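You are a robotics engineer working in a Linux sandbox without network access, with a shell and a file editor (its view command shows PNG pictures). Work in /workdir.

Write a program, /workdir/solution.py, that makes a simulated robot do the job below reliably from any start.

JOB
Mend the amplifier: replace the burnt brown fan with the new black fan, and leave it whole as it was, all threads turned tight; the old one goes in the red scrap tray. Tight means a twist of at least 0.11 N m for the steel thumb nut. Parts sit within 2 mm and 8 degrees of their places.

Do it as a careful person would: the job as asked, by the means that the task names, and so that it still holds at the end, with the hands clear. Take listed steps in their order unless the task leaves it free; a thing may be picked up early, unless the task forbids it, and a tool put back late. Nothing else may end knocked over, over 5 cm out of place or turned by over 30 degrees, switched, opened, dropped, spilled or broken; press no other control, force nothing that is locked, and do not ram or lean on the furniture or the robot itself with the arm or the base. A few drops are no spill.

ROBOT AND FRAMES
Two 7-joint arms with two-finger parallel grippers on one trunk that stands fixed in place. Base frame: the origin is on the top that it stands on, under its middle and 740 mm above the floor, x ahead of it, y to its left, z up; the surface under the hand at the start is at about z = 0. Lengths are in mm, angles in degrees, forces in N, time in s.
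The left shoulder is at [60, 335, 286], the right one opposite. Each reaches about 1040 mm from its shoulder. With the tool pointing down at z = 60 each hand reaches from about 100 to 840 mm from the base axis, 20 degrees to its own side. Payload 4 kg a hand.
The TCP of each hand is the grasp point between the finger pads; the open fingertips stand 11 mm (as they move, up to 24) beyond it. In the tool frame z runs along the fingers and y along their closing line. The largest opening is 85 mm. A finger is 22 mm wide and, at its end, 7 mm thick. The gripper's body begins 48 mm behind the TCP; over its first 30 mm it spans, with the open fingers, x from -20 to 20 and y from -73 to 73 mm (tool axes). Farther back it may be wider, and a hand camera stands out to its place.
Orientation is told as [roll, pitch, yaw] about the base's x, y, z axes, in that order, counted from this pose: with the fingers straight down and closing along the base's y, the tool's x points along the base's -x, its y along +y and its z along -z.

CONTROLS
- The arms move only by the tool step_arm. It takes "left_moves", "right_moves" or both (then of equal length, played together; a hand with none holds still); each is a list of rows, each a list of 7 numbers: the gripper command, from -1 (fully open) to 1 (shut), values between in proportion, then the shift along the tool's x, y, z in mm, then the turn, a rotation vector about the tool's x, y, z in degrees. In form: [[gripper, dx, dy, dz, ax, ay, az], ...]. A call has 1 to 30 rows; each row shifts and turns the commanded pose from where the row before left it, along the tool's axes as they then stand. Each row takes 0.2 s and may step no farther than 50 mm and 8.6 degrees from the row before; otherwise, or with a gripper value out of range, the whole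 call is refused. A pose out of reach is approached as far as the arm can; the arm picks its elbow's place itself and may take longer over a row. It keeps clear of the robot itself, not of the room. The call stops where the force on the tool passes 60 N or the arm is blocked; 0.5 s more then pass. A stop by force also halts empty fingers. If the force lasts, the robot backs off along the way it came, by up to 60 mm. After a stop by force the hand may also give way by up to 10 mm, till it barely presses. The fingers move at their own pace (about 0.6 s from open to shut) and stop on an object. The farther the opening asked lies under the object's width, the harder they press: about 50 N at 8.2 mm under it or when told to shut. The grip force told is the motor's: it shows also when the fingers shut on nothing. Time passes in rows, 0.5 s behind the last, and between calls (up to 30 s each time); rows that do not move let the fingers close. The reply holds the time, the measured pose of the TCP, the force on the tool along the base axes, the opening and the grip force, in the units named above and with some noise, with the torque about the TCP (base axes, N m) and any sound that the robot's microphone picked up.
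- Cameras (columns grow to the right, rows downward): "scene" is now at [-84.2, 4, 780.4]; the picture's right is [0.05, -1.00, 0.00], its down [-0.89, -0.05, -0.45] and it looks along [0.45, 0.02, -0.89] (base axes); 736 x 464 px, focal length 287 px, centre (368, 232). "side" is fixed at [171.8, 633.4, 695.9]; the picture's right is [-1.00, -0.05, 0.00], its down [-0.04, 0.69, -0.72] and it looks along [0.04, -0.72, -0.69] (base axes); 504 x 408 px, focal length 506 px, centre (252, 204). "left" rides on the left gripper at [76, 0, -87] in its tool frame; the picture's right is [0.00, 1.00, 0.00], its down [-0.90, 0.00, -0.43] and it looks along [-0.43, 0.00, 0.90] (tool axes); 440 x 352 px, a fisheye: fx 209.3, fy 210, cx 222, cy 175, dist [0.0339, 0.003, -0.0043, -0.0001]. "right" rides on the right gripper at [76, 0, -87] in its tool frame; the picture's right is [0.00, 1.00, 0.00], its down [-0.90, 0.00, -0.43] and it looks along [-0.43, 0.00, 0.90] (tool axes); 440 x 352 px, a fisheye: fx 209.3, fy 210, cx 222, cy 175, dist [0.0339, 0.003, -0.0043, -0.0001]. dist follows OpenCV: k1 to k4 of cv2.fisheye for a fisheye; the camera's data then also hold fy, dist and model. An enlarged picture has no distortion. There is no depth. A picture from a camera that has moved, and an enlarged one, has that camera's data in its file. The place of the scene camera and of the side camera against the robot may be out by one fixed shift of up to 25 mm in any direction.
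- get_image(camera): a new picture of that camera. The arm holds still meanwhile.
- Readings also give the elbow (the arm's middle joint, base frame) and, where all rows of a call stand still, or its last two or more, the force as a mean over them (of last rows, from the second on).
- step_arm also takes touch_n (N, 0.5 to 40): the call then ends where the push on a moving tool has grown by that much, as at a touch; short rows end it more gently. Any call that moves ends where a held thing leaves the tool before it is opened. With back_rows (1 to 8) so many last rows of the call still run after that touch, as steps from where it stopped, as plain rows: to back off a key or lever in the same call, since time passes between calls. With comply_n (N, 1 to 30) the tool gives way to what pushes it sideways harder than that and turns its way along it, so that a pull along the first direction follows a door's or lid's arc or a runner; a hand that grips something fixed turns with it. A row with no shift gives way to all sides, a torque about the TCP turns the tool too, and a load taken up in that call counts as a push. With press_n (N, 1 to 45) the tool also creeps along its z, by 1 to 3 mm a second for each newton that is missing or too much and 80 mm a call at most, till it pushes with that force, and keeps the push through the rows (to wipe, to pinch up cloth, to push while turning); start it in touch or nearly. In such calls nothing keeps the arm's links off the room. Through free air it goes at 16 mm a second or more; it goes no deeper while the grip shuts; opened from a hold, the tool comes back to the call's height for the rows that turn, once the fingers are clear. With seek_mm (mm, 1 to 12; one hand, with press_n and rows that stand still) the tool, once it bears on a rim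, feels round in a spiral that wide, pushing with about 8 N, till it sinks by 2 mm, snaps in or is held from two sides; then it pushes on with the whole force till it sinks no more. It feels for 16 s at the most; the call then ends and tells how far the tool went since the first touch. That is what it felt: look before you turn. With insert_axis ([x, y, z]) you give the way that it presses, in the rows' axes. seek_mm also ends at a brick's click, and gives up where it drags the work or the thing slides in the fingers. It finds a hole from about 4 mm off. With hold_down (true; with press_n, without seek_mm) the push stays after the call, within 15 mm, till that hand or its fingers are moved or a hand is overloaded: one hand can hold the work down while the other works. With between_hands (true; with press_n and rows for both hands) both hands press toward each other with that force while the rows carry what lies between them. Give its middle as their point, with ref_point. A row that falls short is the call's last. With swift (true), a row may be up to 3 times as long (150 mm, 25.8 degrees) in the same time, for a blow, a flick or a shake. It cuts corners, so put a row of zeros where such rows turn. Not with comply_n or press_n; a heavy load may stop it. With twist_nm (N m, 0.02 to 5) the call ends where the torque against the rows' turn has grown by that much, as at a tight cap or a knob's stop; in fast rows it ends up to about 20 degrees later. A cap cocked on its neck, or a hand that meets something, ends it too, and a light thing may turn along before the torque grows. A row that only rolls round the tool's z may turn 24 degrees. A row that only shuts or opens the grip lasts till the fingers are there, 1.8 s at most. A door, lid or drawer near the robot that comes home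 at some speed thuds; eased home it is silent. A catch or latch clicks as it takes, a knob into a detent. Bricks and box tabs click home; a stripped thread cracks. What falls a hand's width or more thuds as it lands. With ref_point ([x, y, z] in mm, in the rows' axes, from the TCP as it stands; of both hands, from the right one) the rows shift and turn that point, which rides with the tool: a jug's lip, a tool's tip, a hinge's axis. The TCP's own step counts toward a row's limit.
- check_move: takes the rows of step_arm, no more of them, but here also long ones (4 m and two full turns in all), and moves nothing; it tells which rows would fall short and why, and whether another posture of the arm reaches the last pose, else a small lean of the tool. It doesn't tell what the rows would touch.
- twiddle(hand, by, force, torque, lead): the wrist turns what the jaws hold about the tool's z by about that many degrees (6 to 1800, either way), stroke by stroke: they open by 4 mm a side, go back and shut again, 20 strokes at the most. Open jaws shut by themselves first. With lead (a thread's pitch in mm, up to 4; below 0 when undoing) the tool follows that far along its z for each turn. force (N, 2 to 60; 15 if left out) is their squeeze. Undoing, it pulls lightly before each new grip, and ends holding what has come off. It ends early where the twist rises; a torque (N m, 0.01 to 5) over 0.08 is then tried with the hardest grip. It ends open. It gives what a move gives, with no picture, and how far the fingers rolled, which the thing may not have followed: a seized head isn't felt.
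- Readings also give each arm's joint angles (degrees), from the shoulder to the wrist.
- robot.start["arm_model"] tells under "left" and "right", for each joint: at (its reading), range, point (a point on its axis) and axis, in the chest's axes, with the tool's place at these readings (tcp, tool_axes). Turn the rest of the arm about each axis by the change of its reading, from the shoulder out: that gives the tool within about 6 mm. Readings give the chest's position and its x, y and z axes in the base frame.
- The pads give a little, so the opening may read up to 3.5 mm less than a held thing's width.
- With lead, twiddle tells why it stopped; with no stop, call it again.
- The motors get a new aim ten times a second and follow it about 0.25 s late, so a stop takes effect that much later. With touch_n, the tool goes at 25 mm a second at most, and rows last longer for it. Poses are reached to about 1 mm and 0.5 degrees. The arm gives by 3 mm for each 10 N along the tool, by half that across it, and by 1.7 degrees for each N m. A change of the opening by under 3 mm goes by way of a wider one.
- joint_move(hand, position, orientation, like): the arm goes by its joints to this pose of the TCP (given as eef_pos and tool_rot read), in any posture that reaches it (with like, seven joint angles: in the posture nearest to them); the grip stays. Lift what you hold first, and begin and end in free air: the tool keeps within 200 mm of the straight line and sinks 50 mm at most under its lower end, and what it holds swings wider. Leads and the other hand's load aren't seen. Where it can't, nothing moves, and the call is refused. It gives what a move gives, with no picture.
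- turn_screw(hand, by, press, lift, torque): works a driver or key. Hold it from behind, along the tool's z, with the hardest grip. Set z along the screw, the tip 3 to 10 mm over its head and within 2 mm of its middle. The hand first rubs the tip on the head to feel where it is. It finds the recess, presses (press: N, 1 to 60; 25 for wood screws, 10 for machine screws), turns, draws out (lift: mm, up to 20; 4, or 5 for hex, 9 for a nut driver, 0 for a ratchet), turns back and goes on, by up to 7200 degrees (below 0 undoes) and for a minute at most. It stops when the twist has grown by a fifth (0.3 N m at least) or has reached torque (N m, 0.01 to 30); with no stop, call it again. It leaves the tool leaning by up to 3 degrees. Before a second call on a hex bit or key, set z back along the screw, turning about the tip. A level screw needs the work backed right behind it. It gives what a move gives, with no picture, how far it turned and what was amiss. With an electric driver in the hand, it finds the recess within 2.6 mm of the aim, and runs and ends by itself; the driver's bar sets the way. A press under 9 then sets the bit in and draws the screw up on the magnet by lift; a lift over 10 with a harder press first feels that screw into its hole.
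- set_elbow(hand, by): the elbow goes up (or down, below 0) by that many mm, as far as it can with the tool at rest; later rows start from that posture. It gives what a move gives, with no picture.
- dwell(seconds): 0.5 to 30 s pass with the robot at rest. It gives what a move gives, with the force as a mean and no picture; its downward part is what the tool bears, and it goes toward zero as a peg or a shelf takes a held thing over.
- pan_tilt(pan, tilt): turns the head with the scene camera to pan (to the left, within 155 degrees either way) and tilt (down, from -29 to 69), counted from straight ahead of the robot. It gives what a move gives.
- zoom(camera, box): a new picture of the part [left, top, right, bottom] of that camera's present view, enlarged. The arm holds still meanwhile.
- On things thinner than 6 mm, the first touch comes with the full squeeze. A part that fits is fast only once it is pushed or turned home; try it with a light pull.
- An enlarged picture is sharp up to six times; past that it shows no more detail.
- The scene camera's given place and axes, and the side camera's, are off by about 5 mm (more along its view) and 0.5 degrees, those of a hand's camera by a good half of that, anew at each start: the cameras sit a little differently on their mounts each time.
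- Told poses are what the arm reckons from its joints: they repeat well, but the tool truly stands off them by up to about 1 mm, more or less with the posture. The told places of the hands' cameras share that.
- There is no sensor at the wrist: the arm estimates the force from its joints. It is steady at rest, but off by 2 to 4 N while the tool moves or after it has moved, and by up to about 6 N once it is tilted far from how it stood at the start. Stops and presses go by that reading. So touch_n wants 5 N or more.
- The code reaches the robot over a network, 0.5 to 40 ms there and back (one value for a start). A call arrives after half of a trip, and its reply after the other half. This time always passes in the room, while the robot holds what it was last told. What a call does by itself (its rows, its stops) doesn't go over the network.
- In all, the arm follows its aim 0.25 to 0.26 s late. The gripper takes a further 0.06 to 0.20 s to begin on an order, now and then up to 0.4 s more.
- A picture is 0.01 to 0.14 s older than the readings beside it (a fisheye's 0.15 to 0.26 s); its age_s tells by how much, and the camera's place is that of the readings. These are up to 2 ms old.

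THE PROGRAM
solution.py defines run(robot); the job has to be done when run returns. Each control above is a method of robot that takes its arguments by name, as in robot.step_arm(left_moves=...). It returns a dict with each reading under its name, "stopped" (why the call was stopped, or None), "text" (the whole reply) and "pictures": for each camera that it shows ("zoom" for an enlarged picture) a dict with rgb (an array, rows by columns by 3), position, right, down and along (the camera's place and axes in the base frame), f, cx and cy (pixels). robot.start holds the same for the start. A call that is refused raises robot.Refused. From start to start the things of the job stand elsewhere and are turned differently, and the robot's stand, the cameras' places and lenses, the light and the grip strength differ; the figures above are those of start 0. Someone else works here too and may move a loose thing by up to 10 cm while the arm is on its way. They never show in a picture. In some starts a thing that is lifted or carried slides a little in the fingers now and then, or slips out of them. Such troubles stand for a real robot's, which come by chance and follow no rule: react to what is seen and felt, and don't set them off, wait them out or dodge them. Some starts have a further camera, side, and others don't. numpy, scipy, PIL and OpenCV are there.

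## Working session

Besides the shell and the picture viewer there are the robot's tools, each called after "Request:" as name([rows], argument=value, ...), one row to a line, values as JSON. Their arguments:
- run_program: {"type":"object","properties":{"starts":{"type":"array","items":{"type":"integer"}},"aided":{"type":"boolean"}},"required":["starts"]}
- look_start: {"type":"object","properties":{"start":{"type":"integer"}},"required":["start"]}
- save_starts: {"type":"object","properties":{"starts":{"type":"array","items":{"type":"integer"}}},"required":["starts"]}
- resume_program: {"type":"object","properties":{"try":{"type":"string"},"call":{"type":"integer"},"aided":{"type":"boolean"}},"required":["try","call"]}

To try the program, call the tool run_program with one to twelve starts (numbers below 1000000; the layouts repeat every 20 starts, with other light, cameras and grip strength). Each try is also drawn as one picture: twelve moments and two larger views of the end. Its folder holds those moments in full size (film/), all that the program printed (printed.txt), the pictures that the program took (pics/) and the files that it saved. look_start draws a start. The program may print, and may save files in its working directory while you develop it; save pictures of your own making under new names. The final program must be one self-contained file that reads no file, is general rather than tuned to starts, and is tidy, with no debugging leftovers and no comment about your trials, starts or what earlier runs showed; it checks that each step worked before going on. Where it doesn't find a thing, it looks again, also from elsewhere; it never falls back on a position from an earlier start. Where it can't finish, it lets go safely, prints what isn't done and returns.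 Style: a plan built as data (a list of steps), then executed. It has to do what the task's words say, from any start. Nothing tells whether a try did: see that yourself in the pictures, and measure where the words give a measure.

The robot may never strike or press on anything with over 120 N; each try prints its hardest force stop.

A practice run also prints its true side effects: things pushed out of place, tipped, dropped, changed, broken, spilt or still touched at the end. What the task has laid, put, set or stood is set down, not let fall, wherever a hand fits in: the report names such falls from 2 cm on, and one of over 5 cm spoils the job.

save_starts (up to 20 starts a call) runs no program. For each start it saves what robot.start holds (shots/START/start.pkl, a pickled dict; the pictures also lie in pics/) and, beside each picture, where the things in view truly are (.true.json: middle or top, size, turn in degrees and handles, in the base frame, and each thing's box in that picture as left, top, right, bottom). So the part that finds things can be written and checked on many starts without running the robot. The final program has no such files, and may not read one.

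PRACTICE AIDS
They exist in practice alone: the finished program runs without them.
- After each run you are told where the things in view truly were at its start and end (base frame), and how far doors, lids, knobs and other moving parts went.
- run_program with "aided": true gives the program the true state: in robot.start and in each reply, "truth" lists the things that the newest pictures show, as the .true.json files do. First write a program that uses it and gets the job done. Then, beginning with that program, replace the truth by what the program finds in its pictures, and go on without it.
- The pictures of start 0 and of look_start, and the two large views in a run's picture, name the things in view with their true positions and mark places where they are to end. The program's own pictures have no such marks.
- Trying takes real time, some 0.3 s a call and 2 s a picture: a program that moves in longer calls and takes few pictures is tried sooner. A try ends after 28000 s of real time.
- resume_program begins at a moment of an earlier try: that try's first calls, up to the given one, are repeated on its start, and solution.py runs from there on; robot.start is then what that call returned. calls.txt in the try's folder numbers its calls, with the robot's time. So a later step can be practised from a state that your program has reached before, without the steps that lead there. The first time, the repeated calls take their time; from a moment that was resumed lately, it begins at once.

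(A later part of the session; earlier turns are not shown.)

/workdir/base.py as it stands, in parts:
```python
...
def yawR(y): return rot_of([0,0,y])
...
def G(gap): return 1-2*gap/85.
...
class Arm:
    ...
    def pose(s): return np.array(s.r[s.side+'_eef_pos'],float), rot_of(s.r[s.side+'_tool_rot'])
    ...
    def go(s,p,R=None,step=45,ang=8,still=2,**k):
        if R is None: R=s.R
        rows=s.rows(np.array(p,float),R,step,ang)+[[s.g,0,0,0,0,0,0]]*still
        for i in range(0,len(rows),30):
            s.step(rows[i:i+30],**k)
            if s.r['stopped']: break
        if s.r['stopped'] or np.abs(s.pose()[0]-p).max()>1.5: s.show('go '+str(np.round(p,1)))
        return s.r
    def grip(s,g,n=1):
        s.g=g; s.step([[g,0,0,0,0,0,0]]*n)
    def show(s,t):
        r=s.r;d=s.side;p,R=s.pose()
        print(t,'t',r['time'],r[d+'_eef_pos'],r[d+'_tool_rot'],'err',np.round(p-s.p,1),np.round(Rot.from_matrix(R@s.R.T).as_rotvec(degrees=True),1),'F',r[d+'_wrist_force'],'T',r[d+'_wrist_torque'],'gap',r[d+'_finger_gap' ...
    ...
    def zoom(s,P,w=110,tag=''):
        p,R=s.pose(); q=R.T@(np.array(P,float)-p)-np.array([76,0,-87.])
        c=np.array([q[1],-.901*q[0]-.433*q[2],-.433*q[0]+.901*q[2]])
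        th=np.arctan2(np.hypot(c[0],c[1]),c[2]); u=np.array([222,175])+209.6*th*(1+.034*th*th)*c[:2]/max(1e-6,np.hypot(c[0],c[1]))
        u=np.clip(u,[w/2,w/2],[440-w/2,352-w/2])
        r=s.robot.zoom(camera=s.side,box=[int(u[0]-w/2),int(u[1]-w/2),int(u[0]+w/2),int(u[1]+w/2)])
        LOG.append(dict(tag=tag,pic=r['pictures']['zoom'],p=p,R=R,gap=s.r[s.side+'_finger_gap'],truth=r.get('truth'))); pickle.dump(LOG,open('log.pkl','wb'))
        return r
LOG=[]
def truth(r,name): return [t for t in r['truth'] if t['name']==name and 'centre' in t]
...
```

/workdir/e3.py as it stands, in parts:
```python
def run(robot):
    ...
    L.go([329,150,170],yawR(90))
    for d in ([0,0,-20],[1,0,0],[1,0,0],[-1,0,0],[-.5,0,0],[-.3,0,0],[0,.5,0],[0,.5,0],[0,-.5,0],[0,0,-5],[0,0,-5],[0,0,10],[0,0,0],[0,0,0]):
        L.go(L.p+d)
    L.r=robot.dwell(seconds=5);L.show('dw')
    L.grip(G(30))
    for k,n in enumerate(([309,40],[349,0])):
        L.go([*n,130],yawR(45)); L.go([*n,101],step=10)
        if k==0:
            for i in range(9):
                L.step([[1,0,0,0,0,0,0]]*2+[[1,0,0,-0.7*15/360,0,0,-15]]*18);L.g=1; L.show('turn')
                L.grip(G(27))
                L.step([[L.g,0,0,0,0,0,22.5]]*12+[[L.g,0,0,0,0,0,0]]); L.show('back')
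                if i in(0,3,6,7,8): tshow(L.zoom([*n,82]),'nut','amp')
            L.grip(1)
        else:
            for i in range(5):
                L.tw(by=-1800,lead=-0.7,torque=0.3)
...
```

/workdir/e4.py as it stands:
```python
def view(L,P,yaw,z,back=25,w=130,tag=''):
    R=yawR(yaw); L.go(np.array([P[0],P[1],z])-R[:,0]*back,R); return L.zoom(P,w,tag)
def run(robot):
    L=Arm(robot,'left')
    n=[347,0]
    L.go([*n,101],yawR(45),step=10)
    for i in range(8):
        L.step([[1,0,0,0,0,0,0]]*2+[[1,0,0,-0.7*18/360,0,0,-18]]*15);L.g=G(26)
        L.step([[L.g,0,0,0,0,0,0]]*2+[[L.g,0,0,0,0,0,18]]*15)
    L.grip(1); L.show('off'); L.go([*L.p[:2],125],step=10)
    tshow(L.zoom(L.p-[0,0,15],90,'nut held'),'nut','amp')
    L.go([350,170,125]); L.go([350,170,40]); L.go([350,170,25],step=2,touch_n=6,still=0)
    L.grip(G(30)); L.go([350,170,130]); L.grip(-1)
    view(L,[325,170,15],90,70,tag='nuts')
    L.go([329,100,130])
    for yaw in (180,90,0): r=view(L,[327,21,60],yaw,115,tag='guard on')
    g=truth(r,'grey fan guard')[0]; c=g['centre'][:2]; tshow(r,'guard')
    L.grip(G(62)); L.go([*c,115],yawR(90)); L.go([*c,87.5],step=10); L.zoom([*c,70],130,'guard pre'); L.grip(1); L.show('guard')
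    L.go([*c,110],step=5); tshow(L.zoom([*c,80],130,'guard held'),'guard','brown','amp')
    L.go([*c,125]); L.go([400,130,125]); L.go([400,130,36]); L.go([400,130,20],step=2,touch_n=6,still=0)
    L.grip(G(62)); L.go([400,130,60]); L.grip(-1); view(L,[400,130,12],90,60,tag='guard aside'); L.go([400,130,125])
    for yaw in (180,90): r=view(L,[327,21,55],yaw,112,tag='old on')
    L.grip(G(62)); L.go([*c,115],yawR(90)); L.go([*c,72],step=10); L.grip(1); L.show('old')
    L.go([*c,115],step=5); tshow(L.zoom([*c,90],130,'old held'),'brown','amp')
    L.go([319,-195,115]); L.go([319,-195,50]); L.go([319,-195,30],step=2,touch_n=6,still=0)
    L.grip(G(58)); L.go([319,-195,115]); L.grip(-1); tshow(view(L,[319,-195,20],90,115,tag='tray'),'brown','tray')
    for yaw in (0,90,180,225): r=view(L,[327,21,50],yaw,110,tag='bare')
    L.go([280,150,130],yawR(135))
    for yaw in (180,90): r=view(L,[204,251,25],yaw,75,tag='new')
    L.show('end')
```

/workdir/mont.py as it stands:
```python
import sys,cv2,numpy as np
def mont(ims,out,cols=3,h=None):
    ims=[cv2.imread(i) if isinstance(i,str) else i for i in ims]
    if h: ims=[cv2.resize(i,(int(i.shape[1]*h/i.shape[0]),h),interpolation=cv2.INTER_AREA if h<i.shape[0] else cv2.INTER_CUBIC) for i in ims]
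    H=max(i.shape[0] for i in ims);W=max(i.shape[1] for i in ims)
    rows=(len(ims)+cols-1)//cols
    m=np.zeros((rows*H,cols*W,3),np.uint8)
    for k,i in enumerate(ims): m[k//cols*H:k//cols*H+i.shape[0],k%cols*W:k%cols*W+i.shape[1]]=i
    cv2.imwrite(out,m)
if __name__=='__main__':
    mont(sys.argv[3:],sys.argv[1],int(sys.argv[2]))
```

Request:
resume_program(try="004_start0", call=61, aided=true)

```text
start 0: the program ran to its end; ended at 305 s after 83 calls; force stops 2, the hardest at 64 N; side effects: amp cooler was pushed out of place; picture: runs/005_start0/film.png
truly, at the start (base frame, mm): new black fan middle [204.0, 251.0, 16.0], turned 114.0 degrees; grey fan guard middle [329.0, 20.0, 69.0], turned -90.0 degrees; steel thumb nut middle [309.0, 40.0, 82.0], turned -90.0 degrees; steel thumb nut middle [349.0, 0.0, 82.0], turned -90.0 degrees; burnt brown fan middle [329.0, 20.0, 55.0], turned -90.0 degrees; red scrap tray top [319.0, -195.0, 14.0], turned -90.0 degrees; red scrap tray middle [319.0, -194.0, 21.0], turned -90.0 degrees; amplifier heat sink middle [329.0, 20.0, 43.0], turned -90.0 degrees; beige work board middle [346.0, 70.0, 6.0], turned -82.0 degrees; red trackball ball middle [602.0, 366.0, 24.0], turned -6.0 degrees; small white dish middle [602.0, 366.0, 10.0], turned -6.0 degrees; folded teal t-shirt middle [330.0, -453.0, 29.0], turned -179.0 degrees
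truly, at the end (base frame, mm): new black fan middle [204.0, 250.0, 16.0], turned 114.0 degrees; grey fan guard middle [374.0, 141.0, 76.0], turned -84.0 degrees; steel thumb nut middle [297.0, 170.0, 16.0], turned 179.0 degrees; steel thumb nut middle [417.0, 180.0, 16.0], turned 105.0 degrees; burnt brown fan middle [378.0, 141.0, 62.0], turned -84.0 degrees; red scrap tray top [319.0, -195.0, 14.0], turned -90.0 degrees; amplifier heat sink middle [381.0, 142.0, 51.0], turned -84.0 degrees; beige work board middle [346.0, 70.0, 6.0], turned -82.0 degrees; folded teal t-shirt middle [330.0, -453.0, 29.0], turned -179.0 degrees; folded teal t-shirt middle [334.0, -459.0, 9.0], turned 179.0 degrees; red scrap tray middle [319.0, -194.0, 21.0], turned -90.0 degrees; teal t-shirt middle [329.0, 518.0, 44.0], its own corners (two of the hem, then the upper outer ends) [[235.0, 510.0, 3.0], [339.0, 536.0, 2.0], [248.0, 392.0, 12.0], [260.0, 577.0, 1.0]], the middle of its top edge [438.0, 486.0, 4.0], 12% lying open; grey t-shirt middle [614.0, -449.0, 54.0], its own corners (two of the hem, then the upper outer ends) [[697.0, -487.0, 2.0], [672.0, -470.0, 2.0], [703.0, -400.0, 26.0], [692.0, -407.0, 1.0]], the middle of its top edge [584.0, -439.0, 88.0], 10% lying open; red trackball ball middle [602.0, 366.0, 24.0], turned -6.0 degrees; small white dish middle [602.0, 366.0, 10.0], turned -6.0 degrees
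2.3, 187.5, 82.5] [-3.1, 0.6, 89.2] err [0. 0. 0.] [0. 0. 0.] F [5.2, -8.3, 29.8] T [0.14, -1.38, -0.21] gap 86.8 5.6 j7 7.0 
go [329 100 130] t 229.2 [325.2, 107.1, 116.8] [0.1, 0.0, 89.9] err [0. 0. 0.] [0. 0. 0.] F [-0.1, 1.0, -0.6] T [-0.19, -0.13, 0.08] gap 85.1 0.1 j7 7.3 
    T grey fan guard [350.0, 174.0, 76.0] -109.0 16 [65.0, 87.0]
guard t 246.5 [349.8, 174.0, 88.5] [0.1, 0.1, 89.8] err [-0.2  0.   1. ] [-0.1  0.1 -0.2] F [0.3, 2.0, 5.2] T [-0.08, 0.23, -0.08] gap 52.1 49.4 j7 11.6 
    T grey fan guard [350.0, 176.0, 96.0] -91.0 13 [86.0, 105.0]
    T burnt brown fan [348.0, 177.0, 82.0] -91.0 13 [66.0, 97.0]
    T amplifier heat sink [345.0, 177.0, 70.0] -91.0 12 [26.0, 113.0]
go [400 130  36] t 251.9 [398.1, 125.7, 75.7] [-0.2, -0.3, 89.6] err [0. 0. 0.] [0. 0. 0.] F [1.9, 0.7, 2.8] T [-0.02, 0.28, 0.1] gap 50.0 42.8 j7 11.9 stopped in row 3 (left hand): the force on the too
go [400 130  20] t 253.0 [398.1, 126.2, 77.4] [-0.2, -0.3, 89.6] err [0. 0. 0.] [0. 0. 0.] F [-0.2, 0.3, 1.7] T [-0.09, -0.15, 0.11] gap 50.0 43.1 j7 12.1 stopped in row 3 (left hand): the force on the too
go [400 130  60] t 256.0 [395.3, 129.9, 65.5] [0.9, -0.4, 89.2] err [0. 0. 0.] [0. 0. 0.] F [-7.7, 4.1, 19.4] T [0.16, 0.82, -0.04] gap 64.4 12.7 j7 12.6 
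go [400. 155.  60.] t 258.8 [404.2, 154.8, 50.7] [-1.0, 0.5, 90.6] err [0. 0. 0.] [0. 0. 0.] F [-0.1, 2.1, 1.1] T [-0.19, -0.08, 0.03] gap 84.7 0.1 j7 11.0 
old t 272.8 [349.5, 174.3, 71.9] [-0.1, -0.4, 90.0] err [-0.5  0.3 -0.1] [ 0.4 -0.1 -0. ] F [0.1, 0.4, 0.3] T [0.01, 0.08, 0.11] gap 0.0 38.4 j7 8.6 
    T burnt brown fan [377.0, 141.0, 62.0] -84.0 16 [46.0, 79.0]
    T amplifier heat sink [381.0, 142.0, 51.0] -84.0 16 [6.0, 96.0]
go [ 319 -195   30] t 281.9 [318.9, -195.1, 39.0] [-0.1, -0.4, 90.0] err [0. 0. 0.] [0. 0. 0.] F [-0.4, 2.3, 0.7] T [-0.28, -0.14, 0.25] gap 0.0 38.4 j7 -3.9 stopped in row 9 (left hand): the force on the too
    T burnt brown fan [378.0, 141.0, 62.0] -84.0 16 [46.0, 79.0]
    T red scrap tray [319.0, -194.0, 21.0] -90.0 3 [7.0, 35.0]
go [179. 251.  75.] t 304.0 [223.4, 208.2, 97.6] [-0.1, 0.3, 160.4] err [0. 0. 0.] [0. 0. 0.] F [-0.9, 1.0, -0.9] T [-0.26, -0.01, 0.18] gap 85.1 0.0 j7 -61.2 
go [204. 276.  75.] t 305.5 [223.0, 211.6, 96.7] [0.1, 0.1, 156.3] err [0. 0. 0.] [0. 0. 0.] F [-0.9, 0.9, -1.5] T [-0.07, -0.1, 0.13] gap 85.1 0.0 j7 -88.0 
end t 305.5 [223.0, 211.6, 96.7] [0.1, 0.1, 156.3] err [0. 0. 0.] [0. 0. 0.] F [-0.9, 0.9, -1.5] T [-0.07, -0.1, 0.13] gap 85.1 0.0 j7 -88.0
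```

```bash
cd /workdir; D=$(ls -d runs/* | tail -1); ls $D; python3 -c "
from mont import mont
import pickle,cv2
L=pickle.load(open('$D/log.pkl','rb'))
mont([cv2.putText(l['pic']['rgb'][:,:,::-1].copy(),'%d %s'%(i,l['tag']),(5,20),0,.7,(0,255,255),2) for i,l in enumerate(L)],'v/a.png',5,h=380)"
```

```text
calls.txt
film
film.png
log.pkl
pics
printed.txt
solution.py
```

```bash
cd /workdir; head -8 runs/005_start0/printed.txt | cut -c1-230
```

```text
off t 217.1 [347.7, -0.2, 101.5] [0.0, 0.0, 45.1] err [ 0.7  0.  -0.5] [-0.1  0.   0.2] F [1.8, 1.8, -0.1] T [-0.18, -0.15, 0.11] gap 17.3 50.1 j7 39.5 
    T steel thumb nut [299.0, 170.0, 16.0] -179.0 0 [7.0, 25.0]
    T steel thumb nut [346.0, 0.0, 109.0] -98.0 0 [100.0, 118.0]
    T amplifier heat sink [328.0, 22.0, 66.0] -95.0 1 [29.0, 102.0]
go [350 170  40] t 221.3 [360.9, 163.9, 108.1] [1.1, -0.3, 44.7] err [0. 0. 0.] [0. 0. 0.] F [1.7, 3.2, 1.4] T [-0.11, 0.39, 0.19] gap 17.3 49.8 j7 52.1 stopped in row 3 (left hand): the force on the too
go [350 170  25] t 222.4 [361.0, 163.6, 109.1] [1.3, -0.3, 44.7] err [0. 0. 0.] [0. 0. 0.] F [0.5, 0.9, -3.4] T [0.01, 0.1, 0.1] gap 17.3 49.3 j7 52.3 stopped in row 3 (left hand): the force on the too
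go [325. 195.  70.] t 227.7 [332.3, 187.5, 82.5] [-3.1, 0.6, 89.2] err [0. 0. 0.] [0. 0. 0.] F [5.2, -8.3, 29.8] T [0.14, -1.38, -0.21] gap 86.8 5.6 j7 7.0 
go [329 100 130] t 229.2 [325.2, 107.1, 116.8] [0.1, 0.0, 89.9] err [0. 0. 0.] [0. 0. 0.] F [-0.1, 1.0, -0.6] T [-0.19, -0.13, 0.08] gap 85.1 0.1 j7 7.3 
```

View /workdir/v/a.png

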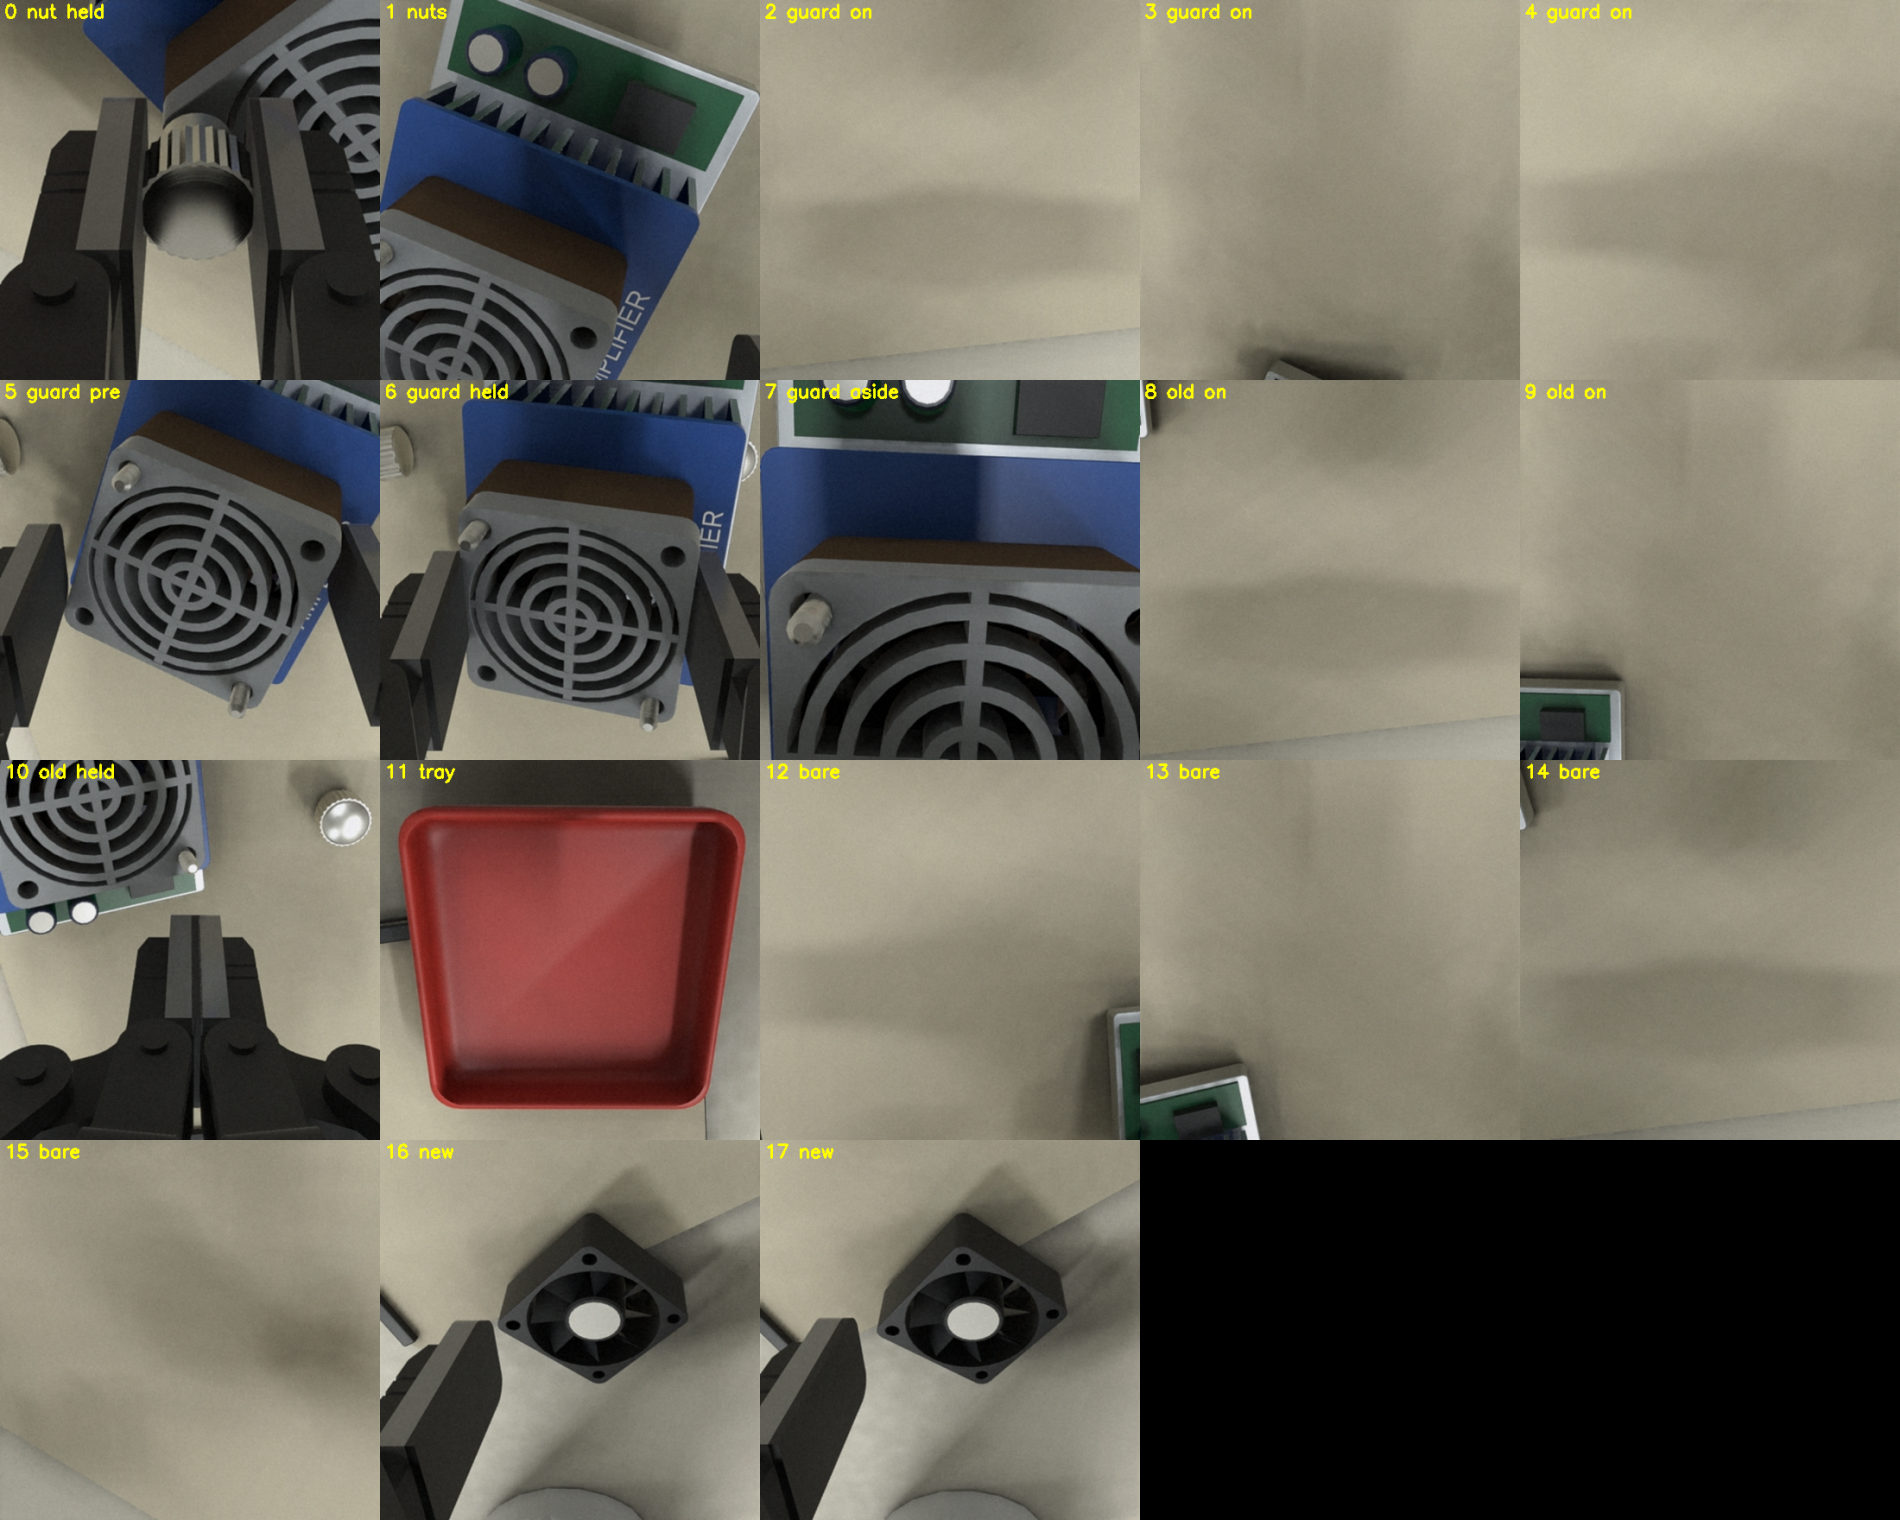

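```bash
cd /workdir; python3 - <<'E'
s=open('e4.py').read()
s=s.replace("for i in range(8):","for i in range(9):")
s=s.replace("""    L.go([280,150,130],yawR(135))
    for yaw in (180,90): r=view(L,[204,251,25],yaw,75,tag='new')
""","""    for p in ([204,251,40],[240,220,40],[250,200,40],[319,-295,40],[319,-340,40]):
        r=robot.check_move(left_moves=[[-1,*map(float,L.R.T@(np.array(p)-L.p)),0,0,0]]); print(p,r['text'][:300],[k for k in r if k!='text'])
""")
open('e4.py','w').write(s)
E
cat base.py e4.py > solution.py
```

```text
(no output)
```

Request:
resume_program(try="004_start0", call=61, aided=true)

```text
start 0: the program ran to its end; ended at 310 s after 85 calls; force stops 0; side effects: none; picture: runs/006_start0/film.png
truly, at the start (base frame, mm): new black fan middle [204.0, 251.0, 16.0], turned 114.0 degrees; grey fan guard middle [329.0, 20.0, 69.0], turned -90.0 degrees; steel thumb nut middle [309.0, 40.0, 82.0], turned -90.0 degrees; steel thumb nut middle [349.0, 0.0, 82.0], turned -90.0 degrees; burnt brown fan middle [329.0, 20.0, 55.0], turned -90.0 degrees; red scrap tray top [319.0, -195.0, 14.0], turned -90.0 degrees; red scrap tray middle [319.0, -194.0, 21.0], turned -90.0 degrees; amplifier heat sink middle [329.0, 20.0, 43.0], turned -90.0 degrees; beige work board middle [346.0, 70.0, 6.0], turned -82.0 degrees; red trackball ball middle [602.0, 366.0, 24.0], turned -6.0 degrees; small white dish middle [602.0, 366.0, 10.0], turned -6.0 degrees; folded teal t-shirt middle [330.0, -453.0, 29.0], turned -179.0 degrees
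truly, at the end (base frame, mm): new black fan middle [204.0, 250.0, 16.0], turned 114.0 degrees; grey fan guard middle [399.0, 129.0, 11.0], turned -90.0 degrees; steel thumb nut middle [299.0, 170.0, 16.0], turned -179.0 degrees; steel thumb nut middle [350.0, 171.0, 16.0], turned 170.0 degrees; burnt brown fan middle [319.0, -195.0, 24.0], turned -90.0 degrees; red scrap tray top [319.0, -195.0, 14.0], turned -90.0 degrees; amplifier heat sink middle [327.0, 20.0, 43.0], turned -90.0 degrees; beige work board middle [346.0, 70.0, 6.0], turned -82.0 degrees; red scrap tray middle [319.0, -194.0, 21.0], turned -90.0 degrees; folded teal t-shirt middle [330.0, -453.0, 29.0], turned -179.0 degrees; folded teal t-shirt middle [334.0, -459.0, 9.0], turned 179.0 degrees; grey t-shirt middle [614.0, -449.0, 54.0], its own corners (two of the hem, then the upper outer ends) [[697.0, -487.0, 2.0], [672.0, -470.0, 2.0], [703.0, -400.0, 26.0], [692.0, -407.0, 1.0]], the middle of its top edge [584.0, -439.0, 88.0], 10% lying open
9] gap 61.9 0.1 j7 1.3 
guard t 259.1 [326.4, 20.6, 86.9] [0.3, -0.3, 89.8] err [1.  0.3 0.5] [0.  0.1 0.1] F [3.3, 3.3, 0.6] T [-0.47, -0.03, 0.1] gap 50.0 49.6 j7 1.7 
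    T grey fan guard [327.0, 20.0, 93.0] -90.0 0 [89.0, 97.0]
    T burnt brown fan [326.0, 20.0, 55.0] -90.0 0 [45.0, 65.0]
    T amplifier heat sink [327.0, 20.0, 43.0] -90.0 0 [7.0, 80.0]
go [400 130  20] t 266.7 [400.0, 129.7, 28.6] [0.3, -0.2, 89.8] err [0. 0. 0.] [0. 0. 0.] F [-0.7, 1.1, 1.9] T [-0.12, -0.15, 0.17] gap 50.0 49.9 j7 11.7 stopped in row 6 (left hand): the force on the too
old t 284.9 [326.7, 19.3, 71.3] [-0.2, 0.0, 90.0] err [-0.3 -0.7 -0.7] [-0.  -0.2  0. ] F [0.0, -0.7, 1.5] T [0.18, 0.03, 0.18] gap 50.0 49.5 j7 -1.2 
    T burnt brown fan [327.0, 19.0, 99.0] -90.0 0 [89.0, 109.0]
    T amplifier heat sink [327.0, 20.0, 43.0] -90.0 0 [7.0, 80.0]
go [ 319 -195   30] t 293.0 [319.7, -196.0, 41.3] [-0.2, 0.0, 90.0] err [0. 0. 0.] [0. 0. 0.] F [0.0, -1.1, 0.0] T [0.26, 0.04, 0.16] gap 50.0 50.4 j7 -2.0 stopped in row 8 (left hand): the force on the too
    T burnt brown fan [319.0, -195.0, 24.0] -90.0 3 [13.0, 36.0]
    T red scrap tray [319.0, -194.0, 21.0] -90.0 3 [7.0, 35.0]
[204, 251, 40] left hand would fall short: row 1 (row 1: joint 4 at its end (1 is at the shoulder); short by 77.0 mm and 0.0 degrees; no clear posture reaches the last pose from here; it does with the tool turned by [11.0, 11.0, 0.0] degrees about the base axes) ['stopped', 'left hand would fall short', 'truth', 'pictures']
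[240, 220, 40] left hand would fall short: row 1 (row 1: joint 4 at its end (1 is at the shoulder); short by 27.0 mm and 0.0 degrees; no clear posture reaches the last pose from here; it does with the tool turned by [11.0, 11.0, 0.0] degrees about the base axes) ['stopped', 'left hand would fall short', 'truth', 'pictures']
[250, 200, 40] every row is in reach ['stopped', 'every row is in reach', 'truth', 'pictures']
[319, -295, 40] every row is in reach ['stopped', 'every row is in reach', 'truth', 'pictures']
[319, -340, 40] left hand would fall short: row 1 (row 1: the arm would meet the other arm; short by 58.0 mm and 0.0 degrees; no clear posture reaches the last pose from here; it does with the tool turned by [-11.0, -11.0, 0.0] degrees about the base axes) ['stopped', 'left hand would fall short', 'truth', 'pictures']
end t 309.5 [308.4, 3.6, 110.2] [0.1, -0.3, -134.9] err [-0.9  0.3  0.2] [-0.3  0.1  0.1] F [-0.9, 1.4, -1.6] T [0.01, -0.19, 0.1] gap 85.1 0.1 j7 -107.6
```

```bash
cd /workdir; D=$(ls -d runs/* | tail -1); head -c 1500 $D/printed.txt; python3 -c "
from mont import mont
import pickle,cv2
L=pickle.load(open('$D/log.pkl','rb'))
mont([cv2.putText(l['pic']['rgb'][:,:,::-1].copy(),'%d %s'%(i,l['tag']),(5,20),0,.7,(0,255,255),2) for i,l in enumerate(L)],'v/a.png',4,h=380)"
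```

```text
off t 227.9 [346.7, -0.3, 100.8] [-0.1, -0.1, 45.0] err [ 0.6  0.2 -0.8] [-0.1 -0.1 -0. ] F [-1.1, 0.3, 0.9] T [-0.1, -0.35, 0.09] gap 17.3 50.0 j7 42.0 
    T steel thumb nut [299.0, 170.0, 16.0] -179.0 0 [7.0, 25.0]
    T steel thumb nut [346.0, 0.0, 110.0] 170.0 0 [101.0, 119.0]
    T amplifier heat sink [327.0, 20.0, 43.0] -90.0 0 [7.0, 80.0]
go [350 170  25] t 234.3 [351.1, 170.2, 31.2] [-0.1, -0.1, 45.0] err [0. 0. 0.] [0. 0. 0.] F [-0.9, 1.2, 1.3] T [0.01, -0.12, 0.12] gap 17.3 49.5 j7 42.4 stopped in row 7 (left hand): the force on the too
    T grey fan guard [327.0, 20.0, 69.0] -90.0 0 [65.0, 73.0]
go [327.   20.   87.5] t 257.5 [325.4, 20.3, 86.4] [0.2, -0.3, 89.7] err [0. 0. 0.] [0. 0. 0.] F [0.4, 1.7, -0.3] T [-0.3, -0.02, 0.09] gap 61.9 0.1 j7 1.3 
guard t 259.1 [326.4, 20.6, 86.9] [0.3, -0.3, 89.8] err [1.  0.3 0.5] [0.  0.1 0.1] F [3.3, 3.3, 0.6] T [-0.47, -0.03, 0.1] gap 50.0 49.6 j7 1.7 
    T grey fan guard [327.0, 20.0, 93.0] -90.0 0 [89.0, 97.0]
    T burnt brown fan [326.0, 20.0, 55.0] -90.0 0 [45.0, 65.0]
    T amplifier heat sink [327.0, 20.0, 43.0] -90.0 0 [7.0, 80.0]
go [400 130  20] t 266.7 [400.0, 129.7, 28.6] [0.3, -0.2, 89.8] err [0. 0. 0.] [0. 0. 0.] F [-0.7, 1.1, 1.9] T [-0.12, -0.15, 0.17] gap 50.0 49.9 j7 11.7 stopped in row 6 (left hand): the force on the too
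old t 284.9 [326.7, 19.3, 71.3] [-0.2, 0.0, 90.0] err [-0.3 -0.7 -0.7] [-0.  -0.2  0. ] F [0.0, -0.7, 1.5] T [0.18, 0.03, 0.18] gap 50.0 49.5 j7 -1.2 
    T burnt brown fan [327.0, 19.0
```

View /workdir/v/a.png

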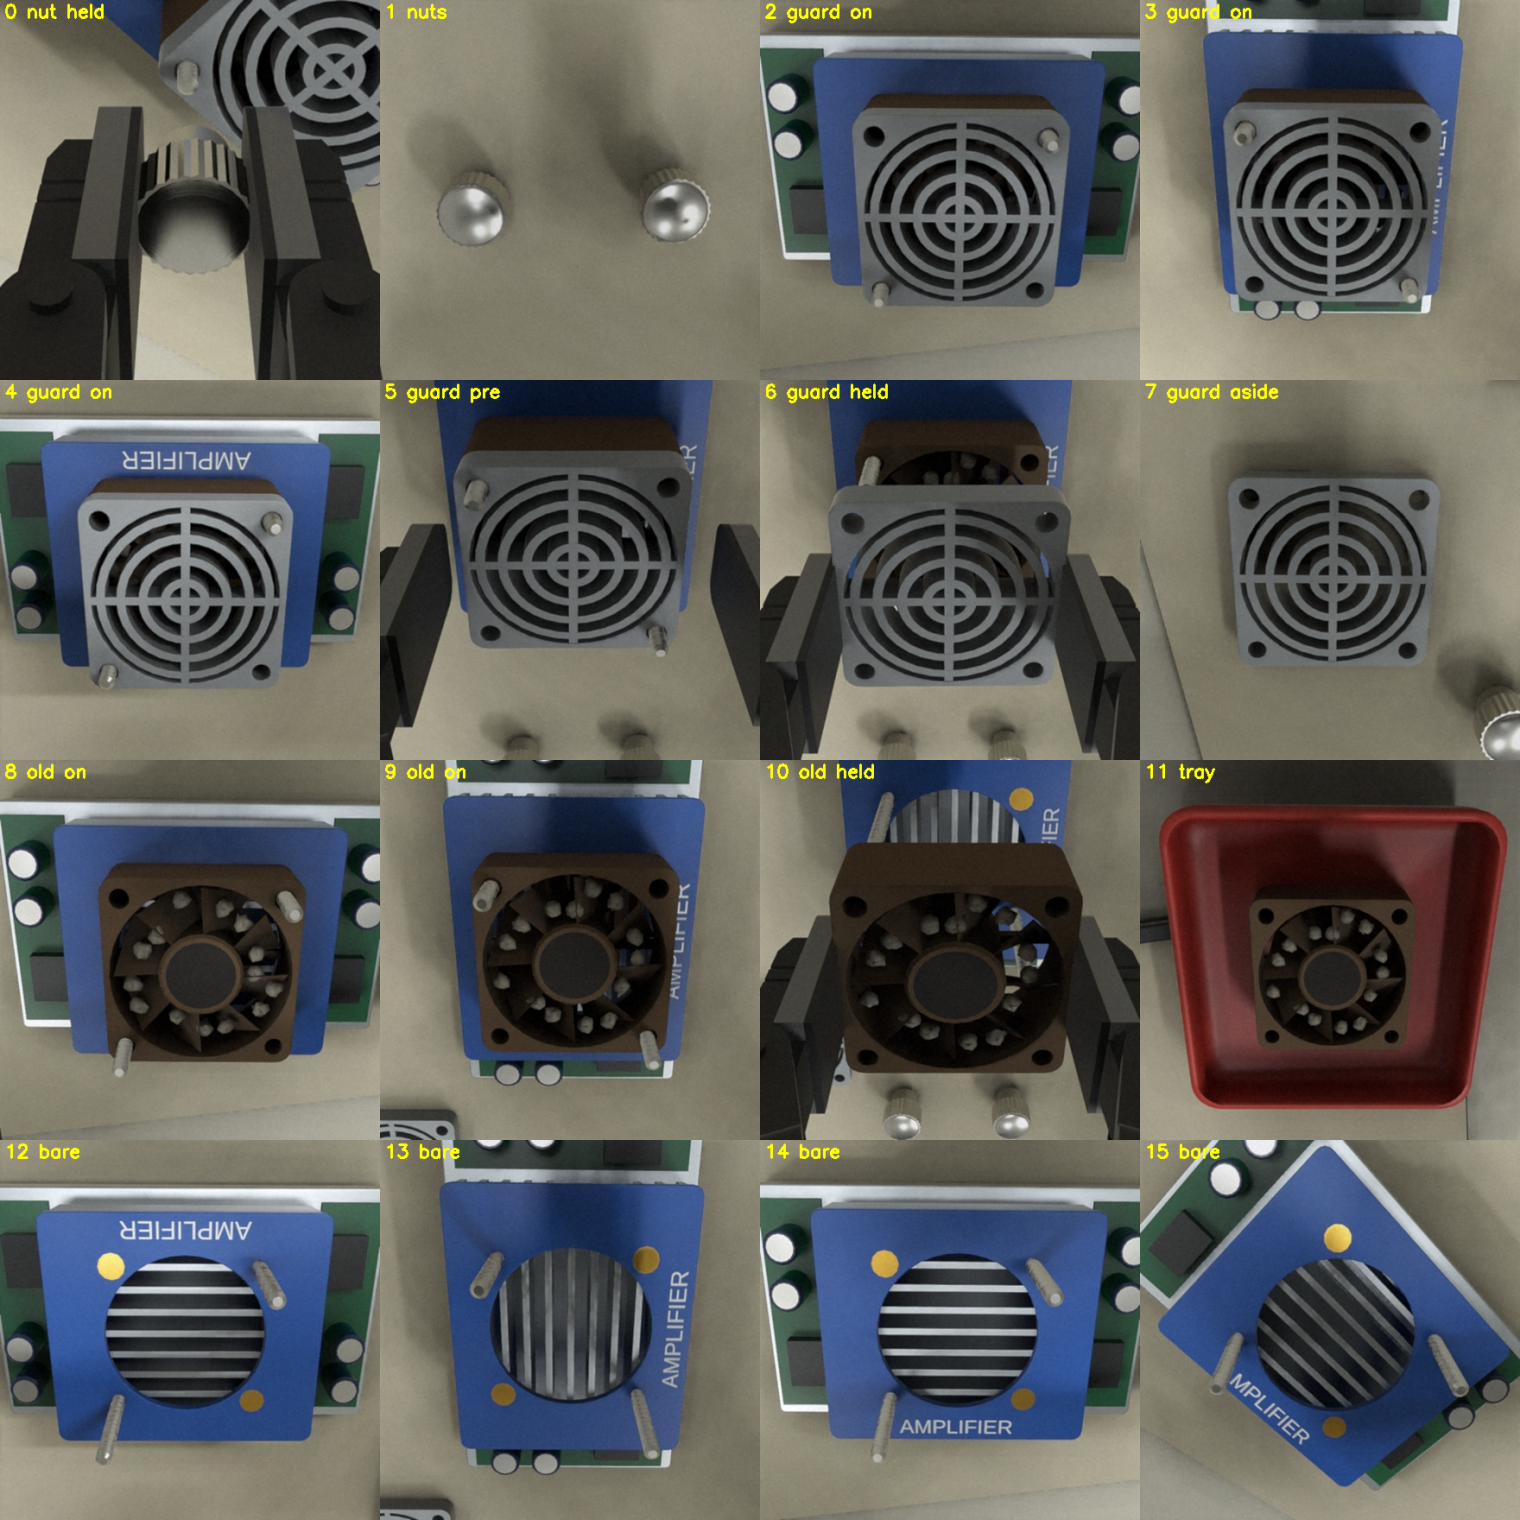

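```bash
cd /workdir; cat > e5.py <<'E'
import os
def view(L,P,yaw,z,back=25,w=130,tag=''):
    R=yawR(yaw); L.go(np.array([P[0],P[1],z])-R[:,0]*back,R); return L.zoom(P,w,tag+' '+L.side)
def run(robot):
    L=Arm(robot,'left'); Rr=Arm(robot,'right')
    r=robot.start
    a=truth(r,'amplifier heat sink')[0]['centre']; f=truth(r,'new black fan')[0]['centre']; t=truth(r,'red scrap tray')[0]['centre']
    L.go([400,400,300])
    A=[a[0],a[1],60]
    Rr.go([A[0],A[1],250],yawR(-45))
    for yaw in (0,-90,-180): view(Rr,A,yaw,125,tag='amp')
    Rr.grip(G(30)); Rr.zoom(Rr.p,130,'fingers right'); Rr.grip(-1)
    Rr.go([f[0],f[1],130],yawR(-135))
    view(Rr,f,-135,110,tag='new')
    Rr.go([f[0],f[1],110],yawR(-90)); Rr.zoom(f,80,'new right')
    view(Rr,t,-90,125,tag='tray',w=150)
    r=robot.get_image(camera='right'); LOG.append(dict(tag='wide',pic=r['pictures']['right'],p=Rr.pose()[0],R=Rr.pose()[1],truth=r['truth']))
    Rr.go([380,-380,250])
    r=robot.get_image(camera='scene'); LOG.append(dict(tag='scene',pic=r['pictures']['scene'],truth=r['truth']))
    pickle.dump(LOG,open('log.pkl','wb'))
    Rr.show('end')
E
cat base.py e5.py > solution.py
```

```text
(no output)
```

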